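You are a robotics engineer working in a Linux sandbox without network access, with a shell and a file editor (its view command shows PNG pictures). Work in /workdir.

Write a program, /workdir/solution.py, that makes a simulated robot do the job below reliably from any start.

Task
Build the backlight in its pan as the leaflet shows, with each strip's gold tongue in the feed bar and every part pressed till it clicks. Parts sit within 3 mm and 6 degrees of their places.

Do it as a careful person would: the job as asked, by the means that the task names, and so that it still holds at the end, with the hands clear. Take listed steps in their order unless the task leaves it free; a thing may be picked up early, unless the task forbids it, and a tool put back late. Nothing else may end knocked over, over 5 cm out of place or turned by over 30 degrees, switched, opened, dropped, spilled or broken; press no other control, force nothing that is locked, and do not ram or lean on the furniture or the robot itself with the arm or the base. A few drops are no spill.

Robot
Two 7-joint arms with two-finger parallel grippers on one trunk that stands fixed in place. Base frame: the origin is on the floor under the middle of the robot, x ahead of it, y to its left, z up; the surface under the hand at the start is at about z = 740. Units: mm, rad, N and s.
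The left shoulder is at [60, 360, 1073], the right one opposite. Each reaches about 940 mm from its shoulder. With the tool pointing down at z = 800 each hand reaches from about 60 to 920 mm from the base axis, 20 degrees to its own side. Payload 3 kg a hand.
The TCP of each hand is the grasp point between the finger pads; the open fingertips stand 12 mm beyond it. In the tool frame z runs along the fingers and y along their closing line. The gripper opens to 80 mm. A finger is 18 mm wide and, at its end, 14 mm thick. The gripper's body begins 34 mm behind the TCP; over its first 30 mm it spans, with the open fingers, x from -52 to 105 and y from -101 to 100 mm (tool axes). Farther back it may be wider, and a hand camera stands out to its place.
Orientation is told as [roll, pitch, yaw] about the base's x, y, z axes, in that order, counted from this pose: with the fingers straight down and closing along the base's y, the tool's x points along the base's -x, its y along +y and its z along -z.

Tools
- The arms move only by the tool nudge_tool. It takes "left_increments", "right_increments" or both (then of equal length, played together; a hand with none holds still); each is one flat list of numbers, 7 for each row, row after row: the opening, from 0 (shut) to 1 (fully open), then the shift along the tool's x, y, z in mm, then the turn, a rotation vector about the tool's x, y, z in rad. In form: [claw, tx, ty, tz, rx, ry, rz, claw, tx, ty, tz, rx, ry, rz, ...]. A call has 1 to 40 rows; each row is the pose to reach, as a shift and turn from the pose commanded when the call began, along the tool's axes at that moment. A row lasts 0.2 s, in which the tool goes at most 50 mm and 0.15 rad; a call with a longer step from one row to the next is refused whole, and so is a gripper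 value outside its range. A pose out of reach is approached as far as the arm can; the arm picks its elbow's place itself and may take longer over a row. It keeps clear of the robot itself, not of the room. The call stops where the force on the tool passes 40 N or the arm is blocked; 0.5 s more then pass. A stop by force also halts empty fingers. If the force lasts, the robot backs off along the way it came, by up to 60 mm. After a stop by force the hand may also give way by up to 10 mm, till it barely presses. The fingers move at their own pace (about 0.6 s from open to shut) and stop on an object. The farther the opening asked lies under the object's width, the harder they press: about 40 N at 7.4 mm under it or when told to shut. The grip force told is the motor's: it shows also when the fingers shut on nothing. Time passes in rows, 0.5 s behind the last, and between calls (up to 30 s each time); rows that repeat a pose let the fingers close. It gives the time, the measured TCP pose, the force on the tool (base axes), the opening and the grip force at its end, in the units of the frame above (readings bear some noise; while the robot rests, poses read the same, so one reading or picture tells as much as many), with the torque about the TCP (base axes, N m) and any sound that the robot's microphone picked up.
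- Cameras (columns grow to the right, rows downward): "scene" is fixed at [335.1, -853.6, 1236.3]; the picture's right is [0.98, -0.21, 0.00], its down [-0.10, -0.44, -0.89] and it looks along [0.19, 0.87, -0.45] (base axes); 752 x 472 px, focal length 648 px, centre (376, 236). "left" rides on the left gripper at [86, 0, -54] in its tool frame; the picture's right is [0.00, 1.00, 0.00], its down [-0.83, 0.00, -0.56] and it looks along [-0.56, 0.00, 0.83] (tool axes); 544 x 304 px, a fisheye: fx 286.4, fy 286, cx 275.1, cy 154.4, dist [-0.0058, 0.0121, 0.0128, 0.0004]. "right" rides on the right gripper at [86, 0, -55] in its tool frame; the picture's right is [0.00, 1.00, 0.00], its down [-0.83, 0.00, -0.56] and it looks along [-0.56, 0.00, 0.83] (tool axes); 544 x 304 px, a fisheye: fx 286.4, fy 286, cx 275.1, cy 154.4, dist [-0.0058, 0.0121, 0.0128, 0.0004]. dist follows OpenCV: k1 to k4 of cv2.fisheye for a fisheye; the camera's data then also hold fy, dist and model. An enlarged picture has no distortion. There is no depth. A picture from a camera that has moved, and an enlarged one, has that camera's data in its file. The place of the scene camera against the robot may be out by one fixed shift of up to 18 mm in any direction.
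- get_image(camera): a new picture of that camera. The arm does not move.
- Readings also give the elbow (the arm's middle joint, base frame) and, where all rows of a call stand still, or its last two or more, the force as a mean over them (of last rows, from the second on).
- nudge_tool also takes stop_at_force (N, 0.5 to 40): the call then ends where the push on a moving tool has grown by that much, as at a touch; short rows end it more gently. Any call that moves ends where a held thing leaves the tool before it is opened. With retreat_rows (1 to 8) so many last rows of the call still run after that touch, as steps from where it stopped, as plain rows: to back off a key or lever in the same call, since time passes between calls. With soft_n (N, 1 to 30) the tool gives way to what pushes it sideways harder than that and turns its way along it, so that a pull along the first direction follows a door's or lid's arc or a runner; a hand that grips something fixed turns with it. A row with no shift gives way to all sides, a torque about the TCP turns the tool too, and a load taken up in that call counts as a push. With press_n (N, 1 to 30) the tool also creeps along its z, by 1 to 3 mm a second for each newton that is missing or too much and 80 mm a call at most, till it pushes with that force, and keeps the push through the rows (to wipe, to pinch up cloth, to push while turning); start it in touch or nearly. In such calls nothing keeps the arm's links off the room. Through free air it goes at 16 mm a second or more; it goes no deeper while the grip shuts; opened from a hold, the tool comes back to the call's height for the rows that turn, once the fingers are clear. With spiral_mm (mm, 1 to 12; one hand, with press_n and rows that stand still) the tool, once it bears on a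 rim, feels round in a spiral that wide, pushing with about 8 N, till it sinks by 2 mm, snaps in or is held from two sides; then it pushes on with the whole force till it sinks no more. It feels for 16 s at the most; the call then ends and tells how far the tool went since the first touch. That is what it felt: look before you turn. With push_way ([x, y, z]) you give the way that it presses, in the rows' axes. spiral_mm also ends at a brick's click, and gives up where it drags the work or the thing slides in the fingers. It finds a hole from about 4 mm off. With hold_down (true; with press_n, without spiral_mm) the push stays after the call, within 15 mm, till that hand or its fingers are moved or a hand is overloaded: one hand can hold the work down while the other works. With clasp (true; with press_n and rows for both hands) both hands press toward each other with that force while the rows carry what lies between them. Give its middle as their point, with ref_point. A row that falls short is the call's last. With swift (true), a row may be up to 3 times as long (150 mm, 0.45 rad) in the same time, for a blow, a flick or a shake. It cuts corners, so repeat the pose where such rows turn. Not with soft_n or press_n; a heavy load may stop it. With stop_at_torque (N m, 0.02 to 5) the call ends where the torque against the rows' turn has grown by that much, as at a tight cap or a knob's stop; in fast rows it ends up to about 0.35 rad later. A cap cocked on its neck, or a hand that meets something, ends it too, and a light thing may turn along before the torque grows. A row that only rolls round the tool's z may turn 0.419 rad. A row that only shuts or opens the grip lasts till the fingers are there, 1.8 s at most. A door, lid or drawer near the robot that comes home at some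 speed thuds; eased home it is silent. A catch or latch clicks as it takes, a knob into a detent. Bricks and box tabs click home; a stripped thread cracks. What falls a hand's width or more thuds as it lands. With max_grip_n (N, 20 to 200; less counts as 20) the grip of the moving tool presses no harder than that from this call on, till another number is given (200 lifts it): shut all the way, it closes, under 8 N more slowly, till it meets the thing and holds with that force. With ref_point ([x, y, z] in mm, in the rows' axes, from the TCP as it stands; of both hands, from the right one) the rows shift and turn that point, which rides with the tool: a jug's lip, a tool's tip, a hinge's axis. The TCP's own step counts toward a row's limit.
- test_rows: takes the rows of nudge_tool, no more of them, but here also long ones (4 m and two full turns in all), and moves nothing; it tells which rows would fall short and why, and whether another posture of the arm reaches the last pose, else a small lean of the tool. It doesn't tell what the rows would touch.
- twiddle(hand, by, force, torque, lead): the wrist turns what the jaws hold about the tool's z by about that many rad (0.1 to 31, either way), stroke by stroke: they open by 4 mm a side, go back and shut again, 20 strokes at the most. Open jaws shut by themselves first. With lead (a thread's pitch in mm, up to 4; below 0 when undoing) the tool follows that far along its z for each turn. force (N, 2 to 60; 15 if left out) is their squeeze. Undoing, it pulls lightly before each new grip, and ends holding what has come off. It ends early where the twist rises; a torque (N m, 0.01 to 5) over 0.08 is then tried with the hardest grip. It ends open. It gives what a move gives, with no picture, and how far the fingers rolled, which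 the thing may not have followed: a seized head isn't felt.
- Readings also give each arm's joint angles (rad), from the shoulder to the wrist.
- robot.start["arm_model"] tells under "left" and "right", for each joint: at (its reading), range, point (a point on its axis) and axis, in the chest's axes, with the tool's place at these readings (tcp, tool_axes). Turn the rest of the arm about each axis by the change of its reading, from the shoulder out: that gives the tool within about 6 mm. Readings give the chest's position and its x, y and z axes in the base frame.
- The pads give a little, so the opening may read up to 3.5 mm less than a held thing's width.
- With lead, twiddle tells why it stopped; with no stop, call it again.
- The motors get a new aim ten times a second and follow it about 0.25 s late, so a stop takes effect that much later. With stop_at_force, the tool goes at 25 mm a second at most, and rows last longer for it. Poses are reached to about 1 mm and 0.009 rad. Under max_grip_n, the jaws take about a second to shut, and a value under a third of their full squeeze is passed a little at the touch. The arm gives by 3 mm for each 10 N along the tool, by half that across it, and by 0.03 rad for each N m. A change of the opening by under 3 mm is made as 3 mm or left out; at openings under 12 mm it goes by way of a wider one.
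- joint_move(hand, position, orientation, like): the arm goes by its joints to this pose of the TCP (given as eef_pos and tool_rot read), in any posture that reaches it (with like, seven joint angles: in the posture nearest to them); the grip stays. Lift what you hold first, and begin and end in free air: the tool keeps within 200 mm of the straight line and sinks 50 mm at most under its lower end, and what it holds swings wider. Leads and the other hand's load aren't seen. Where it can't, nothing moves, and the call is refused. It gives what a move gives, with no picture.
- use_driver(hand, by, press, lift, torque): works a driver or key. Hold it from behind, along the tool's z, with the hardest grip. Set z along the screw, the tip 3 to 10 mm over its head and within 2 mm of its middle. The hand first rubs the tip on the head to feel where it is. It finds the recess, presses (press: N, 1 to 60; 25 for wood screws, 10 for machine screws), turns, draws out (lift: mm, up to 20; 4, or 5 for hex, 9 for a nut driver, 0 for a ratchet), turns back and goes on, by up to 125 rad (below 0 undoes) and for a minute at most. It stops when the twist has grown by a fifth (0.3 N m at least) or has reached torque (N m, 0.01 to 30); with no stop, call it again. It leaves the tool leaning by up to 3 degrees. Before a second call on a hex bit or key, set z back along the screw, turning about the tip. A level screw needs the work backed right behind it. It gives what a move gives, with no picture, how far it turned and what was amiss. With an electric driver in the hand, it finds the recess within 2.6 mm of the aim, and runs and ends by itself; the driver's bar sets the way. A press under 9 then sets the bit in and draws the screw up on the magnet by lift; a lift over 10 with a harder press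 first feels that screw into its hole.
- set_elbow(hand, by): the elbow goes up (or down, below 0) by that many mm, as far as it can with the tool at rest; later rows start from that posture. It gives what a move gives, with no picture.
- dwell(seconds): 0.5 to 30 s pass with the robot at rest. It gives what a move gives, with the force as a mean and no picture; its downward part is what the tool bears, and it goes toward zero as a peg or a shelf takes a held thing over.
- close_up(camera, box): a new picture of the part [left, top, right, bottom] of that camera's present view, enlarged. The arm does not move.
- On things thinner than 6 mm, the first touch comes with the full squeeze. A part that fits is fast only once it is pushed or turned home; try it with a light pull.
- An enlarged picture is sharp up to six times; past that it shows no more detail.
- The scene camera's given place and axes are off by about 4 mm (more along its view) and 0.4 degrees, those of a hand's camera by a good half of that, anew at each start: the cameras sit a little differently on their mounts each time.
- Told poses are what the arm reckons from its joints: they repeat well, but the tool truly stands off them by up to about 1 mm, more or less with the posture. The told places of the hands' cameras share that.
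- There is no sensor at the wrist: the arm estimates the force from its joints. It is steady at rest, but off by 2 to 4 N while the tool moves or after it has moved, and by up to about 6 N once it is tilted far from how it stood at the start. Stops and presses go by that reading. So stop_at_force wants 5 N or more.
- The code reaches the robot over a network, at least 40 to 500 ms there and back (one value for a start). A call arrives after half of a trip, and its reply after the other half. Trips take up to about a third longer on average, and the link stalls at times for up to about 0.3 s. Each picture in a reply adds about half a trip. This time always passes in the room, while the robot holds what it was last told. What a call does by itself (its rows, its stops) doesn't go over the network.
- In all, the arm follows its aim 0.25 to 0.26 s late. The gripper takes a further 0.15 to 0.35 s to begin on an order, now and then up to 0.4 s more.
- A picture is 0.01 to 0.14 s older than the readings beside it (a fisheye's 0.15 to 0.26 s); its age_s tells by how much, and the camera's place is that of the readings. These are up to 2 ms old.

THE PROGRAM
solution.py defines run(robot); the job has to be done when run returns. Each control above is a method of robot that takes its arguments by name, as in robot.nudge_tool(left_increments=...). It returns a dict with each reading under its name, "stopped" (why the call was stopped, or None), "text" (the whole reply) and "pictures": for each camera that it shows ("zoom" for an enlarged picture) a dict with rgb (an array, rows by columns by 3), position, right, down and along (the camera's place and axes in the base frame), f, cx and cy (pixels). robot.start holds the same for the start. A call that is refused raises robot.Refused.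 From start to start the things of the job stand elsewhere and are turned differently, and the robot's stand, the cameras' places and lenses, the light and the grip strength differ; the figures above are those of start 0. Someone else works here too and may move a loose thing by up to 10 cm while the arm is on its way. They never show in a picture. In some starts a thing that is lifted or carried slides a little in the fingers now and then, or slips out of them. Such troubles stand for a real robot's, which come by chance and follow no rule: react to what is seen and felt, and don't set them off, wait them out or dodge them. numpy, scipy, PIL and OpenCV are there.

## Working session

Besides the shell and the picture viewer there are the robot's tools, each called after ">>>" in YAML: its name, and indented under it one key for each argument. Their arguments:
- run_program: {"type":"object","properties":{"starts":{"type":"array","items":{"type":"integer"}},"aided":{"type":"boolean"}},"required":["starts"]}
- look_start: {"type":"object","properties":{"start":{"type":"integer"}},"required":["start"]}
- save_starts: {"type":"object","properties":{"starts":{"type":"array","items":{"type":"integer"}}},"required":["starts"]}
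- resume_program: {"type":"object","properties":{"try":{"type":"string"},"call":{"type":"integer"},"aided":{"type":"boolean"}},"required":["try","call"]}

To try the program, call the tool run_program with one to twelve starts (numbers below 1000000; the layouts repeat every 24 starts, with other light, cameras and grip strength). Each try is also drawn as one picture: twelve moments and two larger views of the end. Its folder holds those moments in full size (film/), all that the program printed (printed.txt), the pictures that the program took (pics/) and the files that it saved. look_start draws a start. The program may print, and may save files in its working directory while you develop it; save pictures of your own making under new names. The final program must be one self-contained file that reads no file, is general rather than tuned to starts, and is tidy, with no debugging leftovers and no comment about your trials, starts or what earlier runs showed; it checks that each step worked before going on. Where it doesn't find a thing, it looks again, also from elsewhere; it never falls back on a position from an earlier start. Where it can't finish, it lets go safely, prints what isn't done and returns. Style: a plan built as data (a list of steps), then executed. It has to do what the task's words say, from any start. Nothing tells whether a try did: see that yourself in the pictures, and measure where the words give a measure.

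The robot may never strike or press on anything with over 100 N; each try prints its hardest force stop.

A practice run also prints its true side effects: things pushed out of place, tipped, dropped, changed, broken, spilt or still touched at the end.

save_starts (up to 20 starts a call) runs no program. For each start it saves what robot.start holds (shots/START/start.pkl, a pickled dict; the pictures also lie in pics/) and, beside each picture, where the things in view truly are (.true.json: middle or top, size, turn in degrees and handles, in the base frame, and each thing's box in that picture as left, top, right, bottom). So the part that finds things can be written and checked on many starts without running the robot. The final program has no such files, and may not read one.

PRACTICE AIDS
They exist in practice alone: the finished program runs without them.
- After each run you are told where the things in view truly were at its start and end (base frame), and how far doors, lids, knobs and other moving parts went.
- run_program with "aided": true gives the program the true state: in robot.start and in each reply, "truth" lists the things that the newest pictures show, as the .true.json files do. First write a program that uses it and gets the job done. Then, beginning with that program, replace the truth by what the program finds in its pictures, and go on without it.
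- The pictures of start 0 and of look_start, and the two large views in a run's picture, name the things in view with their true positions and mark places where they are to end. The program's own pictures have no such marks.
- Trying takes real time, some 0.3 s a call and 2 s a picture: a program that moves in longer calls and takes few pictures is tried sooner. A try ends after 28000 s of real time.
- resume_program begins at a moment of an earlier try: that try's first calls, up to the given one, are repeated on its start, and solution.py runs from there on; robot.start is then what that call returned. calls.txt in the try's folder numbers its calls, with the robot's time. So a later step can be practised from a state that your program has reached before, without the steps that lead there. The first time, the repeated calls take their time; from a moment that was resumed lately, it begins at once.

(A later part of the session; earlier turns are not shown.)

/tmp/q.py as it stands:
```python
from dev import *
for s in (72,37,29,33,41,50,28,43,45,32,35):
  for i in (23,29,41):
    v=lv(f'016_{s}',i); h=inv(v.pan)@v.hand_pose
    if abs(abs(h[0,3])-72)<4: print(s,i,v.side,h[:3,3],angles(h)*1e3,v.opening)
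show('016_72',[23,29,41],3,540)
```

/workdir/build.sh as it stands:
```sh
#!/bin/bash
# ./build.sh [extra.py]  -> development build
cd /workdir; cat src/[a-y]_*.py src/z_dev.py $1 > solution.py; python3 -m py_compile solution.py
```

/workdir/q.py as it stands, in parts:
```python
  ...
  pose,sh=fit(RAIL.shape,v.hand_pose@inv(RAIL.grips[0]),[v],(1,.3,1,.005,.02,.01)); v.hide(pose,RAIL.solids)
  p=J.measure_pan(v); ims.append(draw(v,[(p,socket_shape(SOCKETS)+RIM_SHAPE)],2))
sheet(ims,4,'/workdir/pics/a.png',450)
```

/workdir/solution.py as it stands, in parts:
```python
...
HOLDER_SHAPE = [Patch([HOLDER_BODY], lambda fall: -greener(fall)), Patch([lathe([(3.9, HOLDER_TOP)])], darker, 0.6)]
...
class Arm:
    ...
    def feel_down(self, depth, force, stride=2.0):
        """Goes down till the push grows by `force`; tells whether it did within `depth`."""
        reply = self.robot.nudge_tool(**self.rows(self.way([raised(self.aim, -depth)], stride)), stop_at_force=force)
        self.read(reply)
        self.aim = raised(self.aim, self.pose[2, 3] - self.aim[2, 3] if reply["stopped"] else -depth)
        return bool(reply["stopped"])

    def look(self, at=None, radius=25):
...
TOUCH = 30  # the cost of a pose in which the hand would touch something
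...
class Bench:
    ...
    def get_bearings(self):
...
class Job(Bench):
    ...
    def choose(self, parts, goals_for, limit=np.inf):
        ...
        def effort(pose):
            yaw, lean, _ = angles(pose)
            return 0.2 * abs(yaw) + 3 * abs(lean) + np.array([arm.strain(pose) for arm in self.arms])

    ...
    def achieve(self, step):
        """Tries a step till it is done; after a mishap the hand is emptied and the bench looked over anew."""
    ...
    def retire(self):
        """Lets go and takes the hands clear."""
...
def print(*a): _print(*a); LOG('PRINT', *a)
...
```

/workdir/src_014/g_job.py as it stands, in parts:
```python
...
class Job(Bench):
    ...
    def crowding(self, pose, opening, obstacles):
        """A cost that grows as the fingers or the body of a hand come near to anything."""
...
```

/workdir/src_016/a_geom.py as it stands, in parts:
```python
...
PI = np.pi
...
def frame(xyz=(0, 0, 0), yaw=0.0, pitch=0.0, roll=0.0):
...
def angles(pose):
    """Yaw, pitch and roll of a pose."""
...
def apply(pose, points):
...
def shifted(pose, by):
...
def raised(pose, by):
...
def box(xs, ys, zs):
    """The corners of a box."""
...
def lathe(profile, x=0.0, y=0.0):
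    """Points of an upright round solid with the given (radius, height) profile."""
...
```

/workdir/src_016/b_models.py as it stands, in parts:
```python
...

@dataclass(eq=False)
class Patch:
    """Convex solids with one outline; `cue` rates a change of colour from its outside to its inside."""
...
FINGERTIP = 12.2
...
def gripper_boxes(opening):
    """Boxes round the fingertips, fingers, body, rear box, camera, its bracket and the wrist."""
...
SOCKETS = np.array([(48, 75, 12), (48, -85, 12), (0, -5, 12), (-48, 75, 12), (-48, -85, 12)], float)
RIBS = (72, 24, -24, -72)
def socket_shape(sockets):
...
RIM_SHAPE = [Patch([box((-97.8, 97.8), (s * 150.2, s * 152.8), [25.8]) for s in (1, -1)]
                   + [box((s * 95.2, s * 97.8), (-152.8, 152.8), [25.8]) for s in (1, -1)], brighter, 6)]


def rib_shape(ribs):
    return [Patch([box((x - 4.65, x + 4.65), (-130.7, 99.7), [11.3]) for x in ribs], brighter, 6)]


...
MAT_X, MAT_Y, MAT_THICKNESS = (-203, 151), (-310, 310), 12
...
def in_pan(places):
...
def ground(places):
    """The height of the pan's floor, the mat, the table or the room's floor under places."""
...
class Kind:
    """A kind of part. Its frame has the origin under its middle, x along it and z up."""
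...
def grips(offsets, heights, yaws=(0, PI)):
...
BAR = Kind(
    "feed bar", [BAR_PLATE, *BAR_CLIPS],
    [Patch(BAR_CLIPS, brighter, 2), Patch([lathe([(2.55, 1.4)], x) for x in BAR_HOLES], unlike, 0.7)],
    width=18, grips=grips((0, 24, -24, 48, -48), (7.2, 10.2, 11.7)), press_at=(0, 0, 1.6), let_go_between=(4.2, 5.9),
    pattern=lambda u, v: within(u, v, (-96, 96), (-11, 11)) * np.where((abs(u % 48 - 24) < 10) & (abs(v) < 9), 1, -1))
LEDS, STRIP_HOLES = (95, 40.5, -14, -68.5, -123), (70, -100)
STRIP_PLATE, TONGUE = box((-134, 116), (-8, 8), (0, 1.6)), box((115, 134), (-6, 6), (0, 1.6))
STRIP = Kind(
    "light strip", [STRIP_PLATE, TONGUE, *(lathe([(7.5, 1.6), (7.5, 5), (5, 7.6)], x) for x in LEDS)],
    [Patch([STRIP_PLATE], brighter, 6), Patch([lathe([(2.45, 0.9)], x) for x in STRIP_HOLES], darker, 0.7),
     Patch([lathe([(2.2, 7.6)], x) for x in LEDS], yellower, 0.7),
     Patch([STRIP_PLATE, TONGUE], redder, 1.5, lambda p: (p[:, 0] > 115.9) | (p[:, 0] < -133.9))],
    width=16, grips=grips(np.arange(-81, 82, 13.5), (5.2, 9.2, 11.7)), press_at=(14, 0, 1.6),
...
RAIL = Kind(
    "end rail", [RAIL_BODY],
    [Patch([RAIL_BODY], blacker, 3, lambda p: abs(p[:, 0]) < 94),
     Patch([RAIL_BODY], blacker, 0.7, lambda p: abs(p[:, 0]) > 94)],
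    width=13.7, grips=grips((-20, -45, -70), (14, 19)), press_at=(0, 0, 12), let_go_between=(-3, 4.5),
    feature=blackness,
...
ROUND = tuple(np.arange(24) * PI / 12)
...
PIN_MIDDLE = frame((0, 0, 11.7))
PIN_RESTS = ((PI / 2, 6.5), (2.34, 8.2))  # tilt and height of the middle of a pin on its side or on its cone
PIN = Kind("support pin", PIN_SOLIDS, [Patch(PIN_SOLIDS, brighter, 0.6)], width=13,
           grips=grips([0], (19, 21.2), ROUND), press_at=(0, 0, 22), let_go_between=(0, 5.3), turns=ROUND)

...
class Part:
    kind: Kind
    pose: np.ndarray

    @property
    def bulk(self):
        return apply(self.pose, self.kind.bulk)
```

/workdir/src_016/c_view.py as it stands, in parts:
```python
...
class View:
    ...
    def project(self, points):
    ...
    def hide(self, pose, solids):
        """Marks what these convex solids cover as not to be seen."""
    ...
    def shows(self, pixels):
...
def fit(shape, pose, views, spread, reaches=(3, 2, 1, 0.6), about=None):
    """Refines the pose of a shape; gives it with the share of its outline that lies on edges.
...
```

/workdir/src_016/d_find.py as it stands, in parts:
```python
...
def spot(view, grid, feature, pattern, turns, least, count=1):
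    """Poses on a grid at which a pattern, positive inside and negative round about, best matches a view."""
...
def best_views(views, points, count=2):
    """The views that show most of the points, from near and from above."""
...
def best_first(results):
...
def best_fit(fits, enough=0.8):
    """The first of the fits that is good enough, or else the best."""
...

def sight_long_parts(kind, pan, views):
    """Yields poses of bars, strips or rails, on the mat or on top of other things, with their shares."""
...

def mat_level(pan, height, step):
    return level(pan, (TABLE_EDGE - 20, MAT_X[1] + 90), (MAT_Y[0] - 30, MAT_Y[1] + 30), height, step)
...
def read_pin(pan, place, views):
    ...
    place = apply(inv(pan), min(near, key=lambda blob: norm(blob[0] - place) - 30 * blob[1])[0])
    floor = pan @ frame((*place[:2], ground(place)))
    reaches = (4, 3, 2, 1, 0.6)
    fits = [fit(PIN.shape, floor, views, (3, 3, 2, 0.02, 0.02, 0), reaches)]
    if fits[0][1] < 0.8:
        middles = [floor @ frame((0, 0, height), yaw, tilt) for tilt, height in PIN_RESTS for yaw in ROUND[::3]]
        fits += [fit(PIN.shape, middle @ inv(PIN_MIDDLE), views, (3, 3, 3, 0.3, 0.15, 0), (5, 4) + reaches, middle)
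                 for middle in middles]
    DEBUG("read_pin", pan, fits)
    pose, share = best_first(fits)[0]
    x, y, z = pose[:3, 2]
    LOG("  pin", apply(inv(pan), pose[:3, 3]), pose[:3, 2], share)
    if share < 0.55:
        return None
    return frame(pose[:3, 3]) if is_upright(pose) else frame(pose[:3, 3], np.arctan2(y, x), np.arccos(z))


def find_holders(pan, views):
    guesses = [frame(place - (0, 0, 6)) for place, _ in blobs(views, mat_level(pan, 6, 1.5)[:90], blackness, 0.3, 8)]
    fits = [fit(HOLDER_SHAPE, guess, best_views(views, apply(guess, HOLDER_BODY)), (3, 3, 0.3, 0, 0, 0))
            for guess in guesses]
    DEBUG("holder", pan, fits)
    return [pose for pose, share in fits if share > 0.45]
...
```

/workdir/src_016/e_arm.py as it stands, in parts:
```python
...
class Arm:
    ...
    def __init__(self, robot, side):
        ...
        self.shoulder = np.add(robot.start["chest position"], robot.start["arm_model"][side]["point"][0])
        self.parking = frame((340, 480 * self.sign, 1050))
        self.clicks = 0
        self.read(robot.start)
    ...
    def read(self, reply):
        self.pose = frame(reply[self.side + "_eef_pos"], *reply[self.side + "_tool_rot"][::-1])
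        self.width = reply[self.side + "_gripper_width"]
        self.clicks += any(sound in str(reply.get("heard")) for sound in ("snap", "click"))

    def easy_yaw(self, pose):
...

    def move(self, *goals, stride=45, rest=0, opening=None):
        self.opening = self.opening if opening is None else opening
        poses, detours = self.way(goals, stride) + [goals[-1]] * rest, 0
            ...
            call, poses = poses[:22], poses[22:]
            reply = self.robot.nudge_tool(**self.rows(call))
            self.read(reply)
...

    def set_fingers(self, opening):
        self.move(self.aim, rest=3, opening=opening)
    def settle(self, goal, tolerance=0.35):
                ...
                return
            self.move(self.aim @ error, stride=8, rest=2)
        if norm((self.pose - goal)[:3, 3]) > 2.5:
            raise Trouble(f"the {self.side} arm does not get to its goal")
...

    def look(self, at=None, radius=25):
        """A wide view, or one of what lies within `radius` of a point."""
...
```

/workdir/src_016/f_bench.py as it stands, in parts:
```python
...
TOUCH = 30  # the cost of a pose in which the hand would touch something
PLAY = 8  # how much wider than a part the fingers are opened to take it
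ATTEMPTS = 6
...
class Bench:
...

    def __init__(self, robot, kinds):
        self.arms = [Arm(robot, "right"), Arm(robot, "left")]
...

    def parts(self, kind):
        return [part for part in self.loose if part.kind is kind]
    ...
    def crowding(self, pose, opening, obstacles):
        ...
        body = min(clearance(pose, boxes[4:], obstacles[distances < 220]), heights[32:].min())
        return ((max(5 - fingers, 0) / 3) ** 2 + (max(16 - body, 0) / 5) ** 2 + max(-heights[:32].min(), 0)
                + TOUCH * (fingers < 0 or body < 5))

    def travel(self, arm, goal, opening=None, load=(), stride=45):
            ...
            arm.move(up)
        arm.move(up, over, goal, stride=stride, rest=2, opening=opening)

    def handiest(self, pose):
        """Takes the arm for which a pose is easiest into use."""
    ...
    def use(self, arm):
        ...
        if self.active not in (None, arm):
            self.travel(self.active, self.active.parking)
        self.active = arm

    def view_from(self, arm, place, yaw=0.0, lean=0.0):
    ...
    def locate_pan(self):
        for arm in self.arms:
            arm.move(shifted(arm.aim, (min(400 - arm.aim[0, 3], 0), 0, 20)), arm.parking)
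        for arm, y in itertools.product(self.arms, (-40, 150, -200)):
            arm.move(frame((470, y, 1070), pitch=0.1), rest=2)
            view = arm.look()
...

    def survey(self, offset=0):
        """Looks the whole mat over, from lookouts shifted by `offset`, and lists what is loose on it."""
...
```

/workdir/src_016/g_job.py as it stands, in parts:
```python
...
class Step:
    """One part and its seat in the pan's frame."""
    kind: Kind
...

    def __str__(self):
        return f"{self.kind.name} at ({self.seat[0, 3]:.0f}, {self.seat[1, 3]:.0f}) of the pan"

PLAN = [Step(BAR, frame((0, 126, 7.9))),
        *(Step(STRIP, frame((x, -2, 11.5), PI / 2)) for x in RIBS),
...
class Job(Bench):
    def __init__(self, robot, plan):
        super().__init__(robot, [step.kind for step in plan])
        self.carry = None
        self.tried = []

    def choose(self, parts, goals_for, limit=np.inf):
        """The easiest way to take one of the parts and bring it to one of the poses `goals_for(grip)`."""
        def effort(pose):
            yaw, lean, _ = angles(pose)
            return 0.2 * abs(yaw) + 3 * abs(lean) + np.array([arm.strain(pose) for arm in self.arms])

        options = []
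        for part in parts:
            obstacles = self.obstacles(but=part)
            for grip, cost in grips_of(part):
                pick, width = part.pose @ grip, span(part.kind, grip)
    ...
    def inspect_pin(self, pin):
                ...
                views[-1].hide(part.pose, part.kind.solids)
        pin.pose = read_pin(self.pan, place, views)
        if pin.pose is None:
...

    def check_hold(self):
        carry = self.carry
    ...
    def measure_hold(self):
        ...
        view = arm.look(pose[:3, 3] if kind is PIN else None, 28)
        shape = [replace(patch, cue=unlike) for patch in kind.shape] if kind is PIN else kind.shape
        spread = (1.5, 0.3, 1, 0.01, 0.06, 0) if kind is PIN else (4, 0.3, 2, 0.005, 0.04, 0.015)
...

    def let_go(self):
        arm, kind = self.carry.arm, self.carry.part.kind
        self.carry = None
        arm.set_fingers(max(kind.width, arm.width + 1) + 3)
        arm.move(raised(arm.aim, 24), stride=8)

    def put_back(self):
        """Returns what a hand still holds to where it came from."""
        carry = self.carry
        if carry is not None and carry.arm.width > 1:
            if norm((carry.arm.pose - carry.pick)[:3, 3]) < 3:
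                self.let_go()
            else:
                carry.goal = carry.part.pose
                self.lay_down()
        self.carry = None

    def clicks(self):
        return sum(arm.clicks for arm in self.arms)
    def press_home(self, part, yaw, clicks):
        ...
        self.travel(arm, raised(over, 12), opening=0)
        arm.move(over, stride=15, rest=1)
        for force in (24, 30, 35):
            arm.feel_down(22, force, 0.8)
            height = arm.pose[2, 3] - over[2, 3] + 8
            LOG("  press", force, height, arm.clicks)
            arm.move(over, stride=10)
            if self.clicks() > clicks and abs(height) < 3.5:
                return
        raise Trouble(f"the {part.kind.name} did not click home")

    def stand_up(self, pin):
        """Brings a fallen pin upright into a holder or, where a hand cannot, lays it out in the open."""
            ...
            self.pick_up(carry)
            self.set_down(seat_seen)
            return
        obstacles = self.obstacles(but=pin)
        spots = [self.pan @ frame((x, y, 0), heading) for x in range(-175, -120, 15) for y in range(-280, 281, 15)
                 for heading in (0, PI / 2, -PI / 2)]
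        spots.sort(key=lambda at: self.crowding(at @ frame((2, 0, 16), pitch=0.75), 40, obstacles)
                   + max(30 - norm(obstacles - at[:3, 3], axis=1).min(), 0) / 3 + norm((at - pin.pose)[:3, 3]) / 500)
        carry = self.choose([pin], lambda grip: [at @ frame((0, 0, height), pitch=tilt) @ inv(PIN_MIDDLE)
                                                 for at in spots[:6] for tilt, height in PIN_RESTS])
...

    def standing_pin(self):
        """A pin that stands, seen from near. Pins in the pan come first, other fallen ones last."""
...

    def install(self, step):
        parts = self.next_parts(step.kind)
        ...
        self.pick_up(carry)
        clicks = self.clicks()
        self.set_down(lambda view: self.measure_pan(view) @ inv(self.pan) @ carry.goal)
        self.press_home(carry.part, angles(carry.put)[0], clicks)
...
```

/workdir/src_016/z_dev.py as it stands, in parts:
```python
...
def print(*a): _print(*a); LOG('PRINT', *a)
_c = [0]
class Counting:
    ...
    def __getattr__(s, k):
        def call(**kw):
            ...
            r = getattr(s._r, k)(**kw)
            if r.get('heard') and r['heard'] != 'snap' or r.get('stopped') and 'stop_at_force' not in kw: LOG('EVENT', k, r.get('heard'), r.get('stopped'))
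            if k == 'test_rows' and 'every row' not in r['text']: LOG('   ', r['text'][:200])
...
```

View /workdir/pics/a.png

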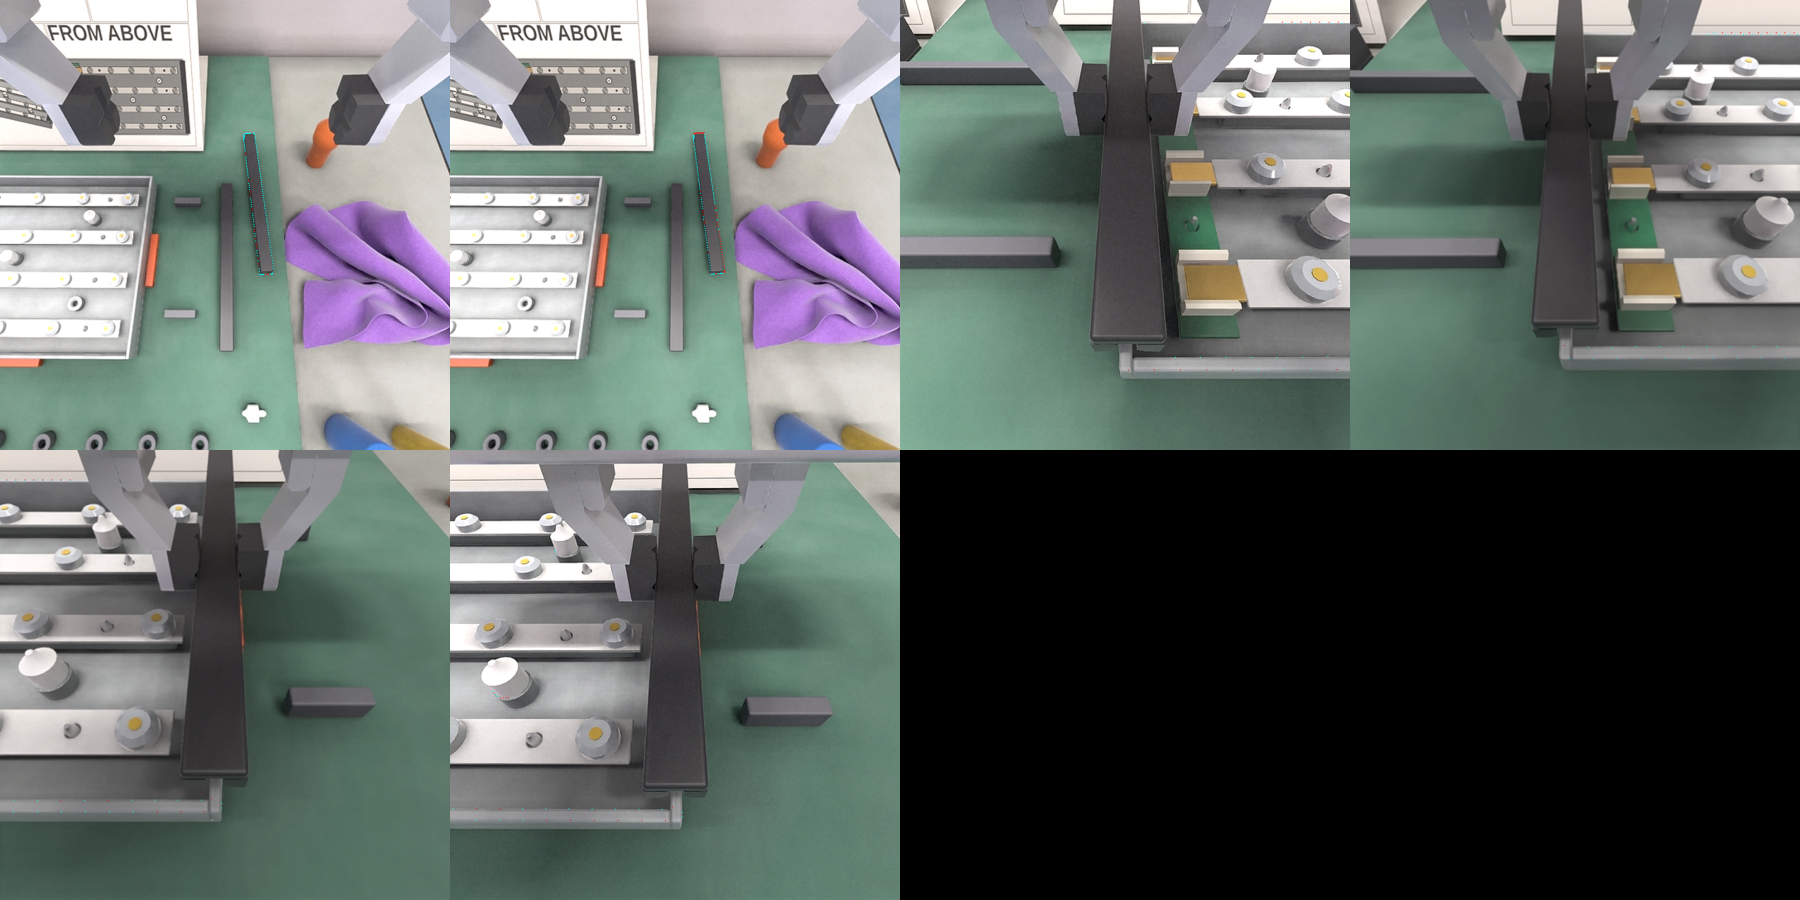

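```bash
cd /workdir && python3 - <<'E'
import re
def sub(f,a,b,n=1):
    s=open(f).read(); assert s.count(a)>=1,(f,a); open(f,'w').write(s.replace(a,b) if n==0 else s.replace(a,b,n))
def between(f,a,b,new):
    s=open(f).read(); i=s.index(a); j=s.index(b,i) if b else len(s); open(f,'w').write(s[:i]+new+s[j:])
m='src/b_models.py'
sub(m,'''def rib_shape(ribs):
    return [Patch([box((x - 4.65, x + 4.65), (-130.7, 99.7), [11.3]) for x in ribs], brighter, 6)]
''','''def rib_shape(x):
    return [Patch([box((x - 4.65, x + 4.65), (-130.7, 99.7), [11.3])], brighter, 6)]
''')
sub(m,'''(-152.8, 152.8), [25.8]) for s in (1, -1)], brighter, 6)]''','''(-152.8, 152.8), [25.8]) for s in (1, -1)], brighter, 4)]''')
sub(m,'''STRIP = Kind(
''','''LED_DISCS = Patch([lathe([(2.2, 7.6)], x) for x in LEDS], yellower, 0.7)
STRIP = Kind(
''')
sub(m,'''darker, 0.7),
     Patch([lathe([(2.2, 7.6)], x) for x in LEDS], yellower, 0.7),
     Patch([STRIP''','''darker, 0.7),
     LED_DISCS, Patch([STRIP''')
sub(m,'grips((-20, -45, -70), (14, 19)), press_at=(0, 0, 12), let_go_between=(-3, 4.5)','grips((-12, -40, -70), (14, 19)), press_at=(0, 0, 12), let_go_between=(-3, 2.5)')
sub(m,'''           grips=grips([0], (19, 21.2), ROUND), press_at=(0, 0, 22), let_go_between=(0, 5.3), turns=ROUND)''',
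'''           grips=grips((0, 4, -4), (19.5,), ROUND), press_at=(0, 0, 22), let_go_between=(0, 4.2), turns=ROUND)''')
sub(m,'''PIN_RESTS = ((PI / 2, 6.5), (2.34, 8.2))  # tilt and height of the middle of a pin on its side or on its cone
''','''PIN_RESTS = ((PI / 2, 6.5), (2.34, 8.2))  # tilt and height of the middle of a pin on its side or on its cone
PIN_STANDS = (0, 2.5)  # how high above the ground it stands when free, and in a holder or socket
''')

d='src/d_find.py'
between(d,'def sight_long_parts','def mat_level','''def sight_long_parts(kind, pan, views, known):
    """Yields poses of bars, strips or rails with their shares, first near the known poses and then anywhere."""
    def in_one_view(view, guess):
        ray = (view.camera - guess)[:3, 3]
        sight = frame(guess[:3, 3], np.arctan2(ray[1], ray[0]), np.arccos(ray[2] / norm(ray)))
        pose, _ = fit(kind.shape, guess, [view], (5, 5, 12, 0.015, 0.015, 0.015), (10, 7, 5, 3), sight)
        return fit(kind.shape, pose, [view], (3, 3, 4, 0.03, 0.08, 0.02), (4, 2.5, 1))

    def in_all_views(pose):
        chosen = best_views(views, apply(pose, kind.bulk), 3)
        pose, share = fit(kind.shape, pose, chosen, (2, 2, 3, 0.05, 0.03, 0.01), (3, 2, 1.5, 0.8))
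        if pose[2, 3] > pan[2, 3] + 2.5:
            return pose, share
        return fit(kind.shape, frame((*pose[:2, 3], pan[2, 3]), angles(pose)[0]), chosen, (2, 2, 0, 0, 0, 0.01))

    for pose, share in map(in_all_views, known):
        yield pose, share + 0.08
    top, middle = kind.shape[0].solids[0][:, 2].max(), kind.solids[0][:, 0].mean()
    starts = [frame((middle + x, 0, -top), yaw) @ frame((-middle, 0, 0))
              for x in (0, 15, -15) for yaw in ((0,) if PI in kind.turns else (0, PI))]
    guesses = [(rank, view, guess) for view in views for rank, guess in enumerate(
        spot(view, mat_level(pan, 16, 2), kind.feature, kind.pattern, np.arange(60) * PI / 60, 0.2, 5))]
    for _, view, guess in sorted(guesses, key=lambda entry: entry[0]):
        place = apply(inv(pan), guess[:3, 3])
        if place[0] > MAT_X[0] and view.shows(view.project(apply(guess, kind.bulk))).mean() > 0.5:
            pose, share = best_fit(in_one_view(view, guess @ start) for start in starts)
            if share > 0.45:
                pose, share = in_all_views(pose)
                yield pose, share - 0.15 * (kind is RAIL and in_pan(place))  # shadows in the pan look like rails


def find_long_parts(kind, count, pan, views, known, taken):
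    """Up to `count` parts of a kind, the best match first; clear ones are masked out of the views."""
    found = []
    for pose, share in sight_long_parts(kind, pan, views, known) if count else ():
        found.append((pose, share))
        if share > 0.82:
            for view in views:
                view.hide(pose, kind.solids)
            if sum(share > 0.82 for _, share in found) == count:
                break
    DEBUG(kind.name, pan, found)
    return apart([Part(kind, pose) for pose, share in best_first(found) if share > 0.55], taken)[:count]


''')
between(d,'    floor = pan @ frame((*place[:2], ground(place)))','def find_holders','''    floor = pan @ frame((*place[:2], ground(place)))
    reaches = (5, 4, 3, 2, 1, 0.6)
    fits = [fit(PIN.shape, raised(floor, height), views, (3, 3, 0, 0, 0, 0), reaches) for height in PIN_STANDS]
    if best_first(fits)[0][1] < 0.8:
        for (tilt, height), yaw in itertools.product(PIN_RESTS, ROUND[::2]):
            middle = floor @ frame((0, 0, height), yaw)
            guess = middle @ frame(pitch=tilt) @ inv(PIN_MIDDLE)
            fits.append(fit(PIN.shape, guess, views, (3, 3, 0, 0, 0, 0.3), reaches, middle))
    if best_first(fits)[0][1] < 0.65:
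        fits += [fit(PIN.shape, pose, views, (3, 3, 4, 0.15, 0.15, 0), reaches, pose @ PIN_MIDDLE)
                 for guess, _ in best_first(fits)[:6] for pose in (guess, raised(guess, 9))]
    DEBUG("read_pin", pan, fits)
    pose, share = best_first(fits)[0]
    x, y, z = pose[:3, 2]
    LOG("  pin", apply(inv(pan), (pose @ PIN_MIDDLE)[:3, 3]), pose[:3, 2], share)
    if share < 0.6:
        return None
    return frame(pose[:3, 3]) if is_upright(pose) else frame(pose[:3, 3], np.arctan2(y, x), np.arccos(z))


''')

a='src/e_arm.py'
sub(a,'''        self.parking = frame((340, 480 * self.sign, 1050))
''','''        self.parking, self.parked_joints = frame((340, 480 * self.sign, 1050)), None
''')
sub(a,'''        self.width = reply[self.side + "_gripper_width"]
''','''        self.width = reply[self.side + "_gripper_width"]
        self.joints = np.array(reply[self.side + "_joint angles"])
''')
sub(a,'''    def move(self, *goals, stride=45, rest=0, opening=None):
''','''    def move(self, *goals, stride=45, rest=0, opening=None, **guard):
''')
sub(a,'nudge_tool(**self.rows(call))','nudge_tool(**self.rows(call), **guard)')
sub(a,'''            self.move(self.aim @ error, stride=8, rest=2)
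''','''            self.move(self.aim @ error, stride=5, rest=2, stop_at_force=12)
''')
sub(a,'''    def set_fingers(self''','''    def untangle(self):
        """Gives the parked arm the posture that it had when it was first parked."""
        LOG("  parked", self.side, self.joints)
        if self.parked_joints is None:
            self.parked_joints = self.joints
        elif abs(self.joints - self.parked_joints).max() > 0.7:
            self.read(self.robot.joint_move(hand=self.side, position=self.parking[:3, 3].tolist(),
                                            orientation=[0.0, 0.0, 0.0], like=self.parked_joints.tolist()))
            self.aim = self.parking
            LOG("  untangled", self.joints, six(inv(self.parking) @ self.pose))

    def set_fingers(self''')
sub(a,'''    def look(self''','''    def lower(self, goal, heights):
        """Feels down to each of the heights over a goal, lining up before each stage; gives the height reached."""
        for height in heights:
            above = (self.pose - goal)[2, 3]
            if above > height + 4:
                self.settle(raised(goal, above))
                if self.feel_down(above - height, 7):
                    break
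        return (self.pose - goal)[2, 3]

    def look(self''')

b='src/f_bench.py'
sub(b,'PLAY = 8 ','PLAY = 6.5 ')
between(b,'    def __init__(self, robot, kinds):','    def parts(self','''    def __init__(self, robot, plan):
        self.arms = [Arm(robot, "right"), Arm(robot, "left")]
        self.mishaps = (Trouble, robot.Refused)
        self.plan, self.done, self.uncalibrated = plan, [], list(self.arms)
        self.active = self.pan = None
        self.loose, self.holders, self.maybe_pins, self.clutter = [], [], [], np.zeros((0, 3))

    @property
    def seated(self):
        return [Part(step.kind, self.pan @ step.seat) for step in self.done]

    def missing(self, kind):
        return sum(step.kind is kind and step not in self.done for step in self.plan)

''')
sub(b,'''        return ((max(5 - fingers, 0) / 3) ** 2 + (max(16 - body, 0) / 5) ** 2 + max(-heights[:32].min(), 0)
''','''        return ((max(5 - fingers, 0) / 2) ** 2 + (max(16 - body, 0) / 5) ** 2 + max(-heights[:32].min(), 0)
''')
between(b,'        arm.move(up, over, goal, stride','    def handiest','''        arm.move(up, over, over, goal, stride=stride, rest=2, opening=opening)

    def hover(self, arm, goal, least, opening=None, load=(), stride=45):
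        """Goes over a goal, at least `least` above it and so that the fingers and their load are in free air."""
        obstacles = self.obstacles()
        boxes, scale = [*gripper_boxes(opening or arm.width)[:4], *load], np.array([[0.6], [0.6], [1]])
        height = next((h for h in range(least, 50, 2) if clearance(raised(goal, h), boxes, obstacles, scale) > 5), 50)
        self.travel(arm, raised(goal, height), opening, load, stride)

''')
sub(b,'''            self.travel(self.active, self.active.parking)
''','''            self.travel(self.active, self.active.parking)
            self.active.untangle()
''')
sub(b,'''0, 20)), arm.parking)
''','''0, 20)), arm.parking)
            arm.untangle()
''')
between(b,'    def survey(self',None,'''    def refit_pan(self, views, spread, reaches, about=None):
        """Corrects the pan's pose by its rim and by the marks that its seats show, empty or filled."""
        shape = RIM_SHAPE + [patch for step in self.plan for patch in (step.filled if step in self.done else step.empty)]
        pan, share = fit(shape, self.pan, views, spread, reaches, about)
        LOG("  pan", six(inv(self.pan if about is None else about) @ pan @ inv(self.pan) @ (self.pan if about is None else about)), share)
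        if share > 0.4:
            self.pan = pan

    def survey(self, offset=0):
        """Looks the whole mat over, from lookouts shifted by `offset`, and lists what is loose on it."""
        views = []
        for arm in sorted(self.arms, key=lambda arm: arm is not self.active):
            views += [self.view_from(arm, (x + offset, y * arm.sign + offset, z), 0, lean) for x, y, z, lean in LOOKOUTS]
        self.refit_pan(views, (4, 4, 0, 0, 0, 0.02), (8, 5, 3, 2, 1))
        self.holders = find_holders(self.pan, views)
        self.clutter = find_clutter(self.pan, views)
        for view, part in itertools.product(views, self.seated):
            view.hide(part.pose, part.kind.solids)
        found = []
        for kind in (STRIP, BAR, RAIL):
            known = [part.pose for part in self.parts(kind)]
            found += find_long_parts(kind, self.missing(kind), self.pan, views, known, self.seated)
        left_in_pan = [Part(PIN, pin.pose) for pin in self.parts(PIN) if pin.inspected and self.over_pan(pin)]
        pins, count = apart(left_in_pan + find_pins(self.pan, views), found + self.seated), self.missing(PIN)
        self.loose, self.maybe_pins = found + pins[:count], pins[count:count + 8]
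        LOG("survey", *[p.kind.name[-4:] + "(%.0f,%.0f,%.0f)" % tuple(apply(inv(self.pan), p.pose[:3, 3])) for p in self.loose], len(self.holders))

''')
sub(m,'''    pose: np.ndarray

    @property
    def bulk(self):
        return apply(self.pose''','''    pose: np.ndarray
    inspected: bool = False

    @property
    def bulk(self):
        return apply(self.pose''')

g='src/g_job.py'
between(g,'    """One part and its seat','    def __str__','''    """One part and its seat in the pan's frame, with the marks that the seat shows when empty and when filled."""
    kind: Kind
    seat: np.ndarray
    empty: list = ()
    filled: list = ()

''')
between(g,'PLAN = [','@dataclass(eq=False)\nclass Carry','''def strip_step(x):
    seat = frame((x, -2, 11.5), PI / 2)
    return Step(STRIP, seat, rib_shape(x), [replace(LED_DISCS, solids=[apply(seat, disc) for disc in LED_DISCS.solids])])


PLAN = [Step(BAR, frame((0, 126, 7.9))),
        *(strip_step(x) for x in RIBS),
        *(Step(PIN, frame(socket - (0, 0, 7.2)), socket_shape([socket])) for socket in SOCKETS),
        *(Step(RAIL, frame((0, y, 18))) for y in (151.5, -151.5))]


''')
sub(g,'super().__init__(robot, [step.kind for step in plan])','super().__init__(robot, plan)')
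E
sed -n 50,84p src/g_job.py
```

```text
    """How wide a part is between the fingers."""
    return np.ptp(apply(inv(grip), kind.bulk)[:, 1])


def grips_of(part):
    """The poses, in the part's frame, in which a hand can take it, with a cost for the less firm ones."""
    if part.kind is not PIN or is_upright(part.pose):
        pad = frame((0, 0, -8))
        return [(raised(grip @ pad @ frame(pitch=lean) @ inv(pad), 4 * abs(lean)),
                 abs(grip[0, 3]) / 40 + (grip - part.kind.grips[0])[2, 3] / 1.5)
                for grip in part.kind.grips for lean in (0, -0.3)]
    middle = part.pose @ PIN_MIDDLE
    heading = np.arctan2(middle[1, 2], middle[0, 2])
    room = middle[2, 3] - part.bulk[:, 2].min() - 1
    found = []
    for yaw, lean in [*itertools.product((0, PI), (-0.4, -0.25, 0.4, 0.6, 0.75)), *((yaw, 0) for yaw in ROUND)]:
        x = 4.5 * np.sin(2 * lean)
        z = (room - (9 - abs(x)) * abs(np.sin(lean))) / np.cos(lean) - FINGERTIP
        found.append((inv(part.pose) @ frame(middle[:3, 3], heading + yaw, lean) @ frame((-x, 0, -z)),
                      4 * abs(np.sin(yaw)) + 4 * abs(np.sin(2 * yaw))))
    return found


def seats_for(kind, seat, grip):
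    """The poses in which a part fits a seat."""
    if kind is PIN:
        return [seat @ frame(yaw=-angles(grip)[0])]
    return [seat @ frame(yaw=turn) for turn in kind.turns]


def holder_seats(holders, grip):
    """Poses of a pin with its stem in a holder; the tilted ones spare the hand some lean and right themselves."""
    yaw, lean, roll = angles(grip)
    tilts = [tilt for tilt in (0.1, 0.25, 0.4) if abs(lean) - tilt < 1 and abs(roll) < 0.05]
    return [holder @ frame((0, 0, HOLDER_TOP - 4.8 + 5.4 * tilt), turn, -np.sign(lean) * tilt) @ frame((0, 0, -2.2), -yaw)
```

```bash
cd /workdir && cat > ed.py <<'E'
def sub(f,a,b,n=1):
    s=open(f).read(); assert s.count(a)>=1,(f,a); open(f,'w').write(s.replace(a,b) if n==0 else s.replace(a,b,n))
def between(f,a,b,new):
    s=open(f).read(); i=s.index(a); j=s.index(b,i) if b else len(s); open(f,'w').write(s[:i]+new+s[j:])
G,M,V,D,A,B,J,Z=('src/'+n+'.py' for n in 'a_geom b_models c_view d_find e_arm f_bench g_job z_dev'.split())
E
python3 - <<'E'
from ed import *
sub(M,'(0, 4, -4), (19.5,)','(0, 4, -4), (20.5,)')
between(A,'    def lower(self','    def look(self','''    def lower(self, goal, least=0.0):
        """Lines up over a goal and feels down till `least` above it; gives the height at which the hand stops."""
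        for stop in (12, least) if (self.pose - goal)[2, 3] > 19 else (least,):
            height = (self.pose - goal)[2, 3]
            self.settle(raised(goal, height))
            if self.feel_down(height - stop, 7):
                break
        return (self.pose - goal)[2, 3]

''')
sub(B,'''        if share > 0.4:
            self.pan = pan
''','''        if share < 0.3:
            return self.pan
        self.pan = raised(pan, (self.pan - pan)[2, 3])
        return pan
''')
sub(B,'"""Corrects the pan\'s pose by its rim and by the marks that its seats show, empty or filled."""','"""The pan\'s pose as the views show it by its rim and the marks of its seats; keeps track of its place."""')
between(J,'    found = []\n    for yaw, lean in','def seats_for','''    ways = [(yaw, lean, 4.5 * np.sin(2 * lean)) for yaw in (0, PI) for lean in (-0.4, -0.25, 0.4, 0.75, 0.85)]
    found = []
    for yaw, lean, x in ways + list(itertools.product(ROUND, [0], (0, 4.5, -4.5))):
        z = (room - (9 - abs(x)) * abs(np.sin(lean))) / np.cos(lean) - FINGERTIP
        found.append((inv(part.pose) @ frame(middle[:3, 3], heading + yaw, lean) @ frame((-x, 0, -z)),
                      4 * abs(np.sin(yaw)) + 4 * abs(np.sin(2 * yaw)) + abs(x) / 10))
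    return found


''')
sub(J,'if abs(lean) - tilt < 1 and abs(roll) < 0.05]','if -0.5 < lean - np.sign(lean) * tilt < 0.8 and abs(roll) < 0.05]')
sub(J,'(0.1, 0.25, 0.4)','(0.1, 0.3, 0.42)')
between(J,'        pin.pose = read_pin(','    def check_hold','''        pin.pose, pin.inspected = read_pin(self.pan, place, views), True
        others = [part for part in self.parts(PIN) if part.inspected and part is not pin]
        if pin.pose is None or not apart([pin], others + self.seated[len(RIBS) + 1:]):
            self.loose.remove(pin)
            self.loose, self.maybe_pins = self.loose + self.maybe_pins[:1], self.maybe_pins[1:]

    def pick_up(self, carry):
        """Checks by sight that the part is still there, feels down round it, grips it and lifts it."""
        arm, part, kind = carry.arm, carry.part, carry.part.kind
        self.hover(arm, carry.pick, 28, opening=span(kind, carry.grip) + PLAY)
        view = arm.look((part.pose @ PIN_MIDDLE)[:3, 3] if kind is PIN else None)
        spread = (2, 2, 0, 0, 0, 0) if kind is PIN else (3, 3, 1, 0.003, 0.005, 0.015)
        pose, share = fit(kind.shape, part.pose, [view], spread, (5, 3, 2, 1, 0.6), frame(part.pose[:3, 3]))
        LOG("  pre", six(inv(part.pose) @ pose), share)
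        if share < 0.5:
            raise Trouble(f"the {kind.name} is no longer where it was seen")
        part.pose = pose
        self.tried.append(carry.pick)
        height = arm.lower(carry.pick)
        LOG("  at", six(inv(carry.pick) @ arm.pose))
        if height > 2.5:
            raise Trouble(f"the fingers met something on their way down to the {kind.name}")
        if arm.touches:
            arm.move(raised(arm.aim, 0.7))
        carry.grip = inv(part.pose) @ arm.pose
        carry.grip = carry.grip @ frame((0, carry.load[1].mean(), 0))
        self.carry = carry
        arm.set_fingers(0)
        LOG("  gripped", arm.width, six(inv(carry.pick) @ arm.pose))
        self.check_hold()
        arm.move(raised(arm.aim, 25), stride=5, stop_at_force=15)

''')
between(J,'        shape = [replace(patch, cue=unlike)','    def let_go','''        if kind is PIN:
            shape = [replace(patch, cue=unlike) for patch in kind.shape]
            fits = (fit(shape, pose @ frame((0, 0, z)), [view], (0, 0, 1.5, 0, 0, 0), (3, 2, 1)) for z in (0, -3, -6))
        else:
            slides = [frame((x, 0, z), pitch=pitch) for x in (0, 5, -5) for pitch in (0, 0.08, -0.08, 0.2, -0.2)
                      for z in (0, -3, -6)]
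            fits = (fit(kind.shape, pads @ slide @ inv(pads) @ pose, [view], (2, 0.3, 2, 0.005, 0.04, 0.015),
                        about=pads) for slide in slides)
        found, share = best_fit(fits, 0.8 if kind is STRIP else 0.65)
        LOG("  hold", six(inv(arm.pose) @ found @ carry.grip), share)
        if share < 0.35:
            raise Trouble(f"the {kind.name} is not rightly in the fingers")
        carry.grip = inv(found) @ arm.pose
        view.hide(found, kind.solids)
        return view

    def bring(self):
        self.hover(self.carry.arm, self.carry.put, 15, load=[self.carry.load], stride=35)

    def set_down(self, measure_seat):
        """Brings the part over its seat, lines it up by sight and lowers it till it is in."""
        carry, arm = self.carry, self.carry.arm
        lowest, highest = carry.part.kind.let_go_between
        self.bring()
        over = arm.aim
        for miss in ((0, 0), (0.8, 0), (-0.8, 0), (1.8, 0), (-1.8, 0), (0, 1.2), (0, -1.2)):
            seat = measure_seat(self.measure_hold())
            height = arm.lower(seat @ carry.grip @ frame((*miss, 0)), lowest)
            LOG("  down", height, six(inv(seat @ carry.grip) @ arm.pose), self.clicks())
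            if height < highest:
                carry.goal = seat
                return
            arm.move(raised(arm.aim, (over - arm.aim)[2, 3]), stride=8, rest=2)
        raise Trouble(f"the {carry.part.kind.name} does not go into its seat")

    def lay_down(self):
        """Brings the part to its goal, lowers it till it bears, and lets go."""
        self.bring()
        self.carry.arm.lower(self.carry.put, -0.5)
        self.let_go()

''')
between(J,'    def let_go','    def clicks','''    def let_go(self):
        arm, part = self.carry.arm, self.carry.part
        part.pose, self.carry = self.carry.goal, None
        arm.set_fingers(max(part.kind.width, arm.width + 1) + 3)
        arm.move(raised(arm.aim, 24), stride=8)

    def put_back(self):
        """Returns what a hand still holds to where it came from."""
        carry = self.carry
        if carry is not None and carry.arm.width > 1:
            carry.goal = carry.part.pose
            if norm((carry.arm.pose - carry.pick)[:3, 3]) < 5:
                self.let_go()
            else:
                self.lay_down()
        self.carry = None

''')
sub(J,'''        arm.move(over, stride=15, rest=1)
        for force in (24, 30, 35):
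            arm.feel_down(22, force, 0.8)
            height = arm.pose[2, 3] - over[2, 3] + 8
            LOG("  press", force, height, arm.clicks)
            arm.move(over, stride=10)
''','''        for force in (24, 30, 35):
            arm.settle(over, 0.7)
            start = arm.aim
            arm.feel_down(22, force, 0.8)
            height = arm.pose[2, 3] - over[2, 3] + 8
            LOG("  press", force, height, six(inv(over) @ arm.pose)[:2], self.clicks() - clicks, _last[0][arm.side + '_ft_force'])
            arm.move(start, stride=10)
''')
between(J,'            self.set_down(seat_seen)\n','        obstacles = self.obstacles(but=pin)','''            self.set_down(seat_seen)
            self.right_up()
            self.let_go()
            return
''')
sub(J,'''    def stand_up(self''','''    def right_up(self):
        """Levers the held pin upright about its stem's end."""
        arm = self.carry.arm
        arm.move(shifted(arm.aim, self.carry.goal[:3, 2] * (-9, -9, 0)), stride=1, rest=2)

    def stand_up(self''')
between(J,'        spots.sort(','        carry = self.choose([pin], lambda','''
        def awkwardness(spot):
            pick = spot @ frame((2, 0, 16), pitch=0.8)
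            return (self.crowding(pick, 40, obstacles) + min(arm.strain(pick) for arm in self.arms)
                    + max(30 - norm(obstacles - spot[:3, 3], axis=1).min(), 0) / 3 + norm((spot - pin.pose)[:3, 3]) / 300)

        spots.sort(key=awkwardness)
''')
between(J,'    def standing_pin','    def install','''    def standing_pins(self):
        """The pins that stand, each seen from near. A fallen one is stood up if it lies in the pan or is the last."""
        for _ in range(4):
            while unseen := [pin for pin in self.parts(PIN) if not pin.inspected]:
                self.inspect_pin(min(unseen, key=lambda pin: norm((pin.pose - self.active.pose)[:3, 3])))
            due = list(filter(self.over_pan, self.parts(PIN))) or self.parts(PIN)
            standing = [pin for pin in due if is_upright(pin.pose)]
            if standing or not due:
                return standing
            self.stand_up(due)
        raise Trouble("the fallen pin does not stay upright")

    def next_parts(self, kind):
        """The parts to choose from: what lies in the pan or on top of others has to go first."""
        if kind is PIN:
            return self.standing_pins()
        ranks = {part: part.bulk[:, 2].mean() + 12 * self.over_pan(part) for part in self.parts(kind)}
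        return [part for part, rank in ranks.items() if rank > max(ranks.values()) - 4]

''')
between(J,'        clicks = self.clicks()\n','        self.tried = []\n\n    def achieve','''        clicks, seat = self.clicks(), inv(self.pan) @ carry.goal
        self.set_down(lambda view: self.refit_pan([view], (1.5, 1.5, 0.4, 0, 0, 0.004), (2.5, 1.5, 1, 0.6),
                                                  frame(view.hand_pose[:3, 3])) @ seat)
        self.let_go()
        self.press_home(carry.part, angles(carry.put)[0], clicks)
        self.loose.remove(carry.part)
        self.done.append(step)
''')
sub(Z,"            if r.get('heard') and","            _last[0] = r\n            if r.get('heard') and k != 'nudge_tool': LOG('HEARD in', k, r['heard'])\n            if r.get('heard') and")
sub(Z,"_c = [0]","_c = [0]; _last = [None]")
E
sed -n '/def stand_up/,/def standing_pins/p' src/g_job.py
```

```text
    def stand_up(self, pin):
        """Brings a fallen pin upright into a holder or, where a hand cannot, lays it out in the open."""
        def seat_seen(view):
            holder = min(self.holders, key=lambda pose: norm((pose - carry.goal)[:3, 3]))
            return fit(HOLDER_SHAPE, holder, [view], (0.4, 1, 0.2, 0, 0, 0), (2, 1, 0.6))[0] @ inv(holder) @ carry.goal

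        empty = [pose for pose in self.holders if all(norm((part.bulk - pose[:3, 3])[:, :2], axis=1).min() > 12
                                                      for part in self.loose if part is not pin)]
        carry = self.choose([pin], functools.partial(holder_seats, empty), TOUCH)
        if carry is not None:
            self.pick_up(carry)
            self.set_down(seat_seen)
            self.right_up()
            self.let_go()
            return
        obstacles = self.obstacles(but=pin)
        spots = [self.pan @ frame((x, y, 0), heading) for x in range(-175, -120, 15) for y in range(-280, 281, 15)
                 for heading in (0, PI / 2, -PI / 2)]

        def awkwardness(spot):
            pick = spot @ frame((2, 0, 16), pitch=0.8)
            return (self.crowding(pick, 40, obstacles) + min(arm.strain(pick) for arm in self.arms)
                    + max(30 - norm(obstacles - spot[:3, 3], axis=1).min(), 0) / 3 + norm((spot - pin.pose)[:3, 3]) / 300)

        spots.sort(key=awkwardness)
        carry = self.choose([pin], lambda grip: [at @ frame((0, 0, height), pitch=tilt) @ inv(PIN_MIDDLE)
                                                 for at in spots[:6] for tilt, height in PIN_RESTS])
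        if carry is None:
            raise Trouble("no hand gets at the fallen pin")
        self.pick_up(carry)
        self.lay_down()

    def standing_pins(self):
```

```bash
cd /workdir && python3 - <<'E'
from ed import *
between(J,'    def stand_up(self','    def standing_pins','''    def open_spots(self, near):
        """Poses on the mat in which a lying pin can be taken by a leaning hand."""
        def awkwardness(spot):
            pick = spot @ frame((2, 0, 16), pitch=0.8)
            return (self.crowding(pick, 40, obstacles) + min(arm.strain(pick) for arm in self.arms)
                    + max(30 - norm(obstacles - spot[:3, 3], axis=1).min(), 0) / 3 + norm((spot - near)[:3, 3]) / 300)

        obstacles = self.obstacles()
        return sorted((self.pan @ frame((x, y, 0), heading) for x in range(-175, -120, 15) for y in range(-280, 281, 15)
                       for heading in (0, PI / 2, -PI / 2)), key=awkwardness)[:4]

    def stand_up(self, pins):
        """Brings one of the fallen pins upright into a holder or, where no hand can, lays it out in the open."""
        def seat_seen(view):
            holder = min(self.holders, key=lambda pose: norm((pose - carry.goal)[:3, 3]))
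            seen, share = fit(HOLDER_SHAPE, holder, [view], (1.5, 1.5, 0, 0, 0, 0))
            LOG("  holder", six(inv(holder) @ seen)[:3], share)
            return seen @ inv(holder) @ carry.goal

        empty = [pose for pose in self.holders
                 if all(norm((part.bulk - pose[:3, 3])[:, :2], axis=1).min() > 12 for part in self.loose)]
        carry = self.choose(pins, functools.partial(holder_seats, empty), TOUCH)
        if carry is not None:
            self.pick_up(carry)
            self.set_down(seat_seen)
            self.right_up()
            self.let_go()
        else:
            goals = [spot @ frame((0, 0, height), pitch=tilt) @ inv(PIN_MIDDLE)
                     for spot in self.open_spots(pins[0].pose) for tilt, height in PIN_RESTS]
            carry = self.choose(pins, lambda grip: goals)
            if carry is None:
                raise Trouble("no hand gets at the fallen pin")
            self.pick_up(carry)
            self.lay_down()
        carry.part.inspected = False

''')
sub(J,'''        others = [part for part in self.parts(PIN) if part.inspected and part is not pin]
        if pin.pose is None or not apart([pin], others + self.seated[len(RIBS) + 1:]):
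''','''        others = [part for part in self.parts(PIN) if part.inspected and part is not pin]
        if pin.pose is None or not apart([pin], others + [part for part in self.seated if part.kind is PIN]):
''')
sub(J,'''            yaw, lean, _ = angles(pose)
            return 0.2 * abs(yaw) + 3 * abs(lean) + np''','''            return abs(angles(pose)) @ (0.2, 3, 8) + np''')
sub(A,'''        self.aim = raised(self.aim, self.pose[2, 3] - self.aim[2, 3] if reply["stopped"] else -depth)
        return bool(reply["stopped"])
''','''        self.aim = raised(self.aim, self.pose[2, 3] - self.aim[2, 3] if self.touches else -depth)
''')
sub(A,'"""Goes down till the push grows by `force`; tells whether it did within `depth`."""','"""Goes down by `depth`, or till the push has grown by `force`."""')
sub(A,'''            if self.feel_down(height - stop, 7):
''','''            self.feel_down(height - stop, 7)
            if self.touches:
''')
sub(A,'''        self.joints = np''','''        self.touches = bool(reply.get("stopped"))
        self.joints = np''')
E
cat > x_pins.py <<'E'

def _run(robot):
    job = Job(robot, PLAN)
    rng = np.random.default_rng(int(robot.start['pictures']['scene']['rgb'].sum()) % 1000)
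    job.get_bearings(); job.survey()
    pins = job.standing_pins()
    ru = Job.right_up
    def right_up(self):
        use = rng.random() < 0.5
        LOG('  ARC', use)
        if use: ru(self); LOG('  arc', six(inv(self.carry.put) @ self.carry.arm.pose), _last[0][self.carry.arm.side + '_ft_force'])
        a = self.carry.arm; a.look(apply(a.pose, (0, 0, -14)), 25)
    Job.right_up = right_up
    # topple up to three pins by letting them fall
    for pin in pins[:len(pins) - 2]:
        try:
            c = job.choose([pin], lambda grip: [pin.pose])
            job.pick_up(c)
            job.carry = None
            c.arm.move(raised(c.pick, 8) @ frame(pitch=rng.choice([-.22, .22])), stride=8, rest=1)
            c.arm.set_fingers(20); c.arm.move(raised(c.arm.aim, 30))
        except Trouble as t: print('prep', t); job.put_back()
    job.tried = []
    job.survey()
    for step in PLAN[5:10]:
        if not job.achieve(step): break
    job.retire()
E
sed -i 's/J.measure_pan/J.x/' q.py; cat t10.py; ./build.sh x_pins.py && python3 -m pyflakes solution.py 2>&1 | head
```

```text
from dev import *
import sys
class Fake:
    class Refused(Exception): pass
    def __init__(s,n): s.start=pickle.load(open(f'shots/{n}/start.pkl','rb'))
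    def test_rows(s,**k): return {'text':'every row is in reach'}
for r in sys.argv[1:]:
    j=Job(Fake(int(r.split('_')[1])%24),PLAN); V=[lv(r,i) for i in range(10,16)]; j.pan=V[0].pan
    it=iter(V+V); j.view_from=lambda *a: next(it); j.travel=lambda *a,**k:None; j.survey()
    for st in PLAN:
        t=time.time(); P=j.parts(PIN)[:1] if st.kind is PIN else j.next_parts(st.kind)
        if st is PLAN[9]:
            for xyz,h,tilt in (((-144.8,-28.5,6.5),.4,PI/2),((-215.5,-225.8,-5.5),2.14,PI/2),((-219.6,-134,-5.5),3.12,PI/2),((-185,-199,8.2),1,2.34),((4,-76,9.5),3.1,PI/2),((50,-67,11),-1.57,2.34)):
                P[0].pose=j.pan@frame(xyz,h,tilt)@inv(PIN_MIDDLE); j.pick_up=j.set_down=lambda *a:None; j.lay_down=lambda:print('   relay',end=' ')
                t=time.time(); j.stand_up(P[0]); print(round(time.time()-t,1))
            j.loose.remove(P[0]); continue
        c=j.choose(P,functools.partial(seats_for,st.kind,j.pan@st.seat)); c.part.pose=c.goal; j.loose.remove(c.part); j.seated.append(c.part)
        if time.time()-t>1.5: print(time.time()-t)
python3.13: No module named pyflakes
```

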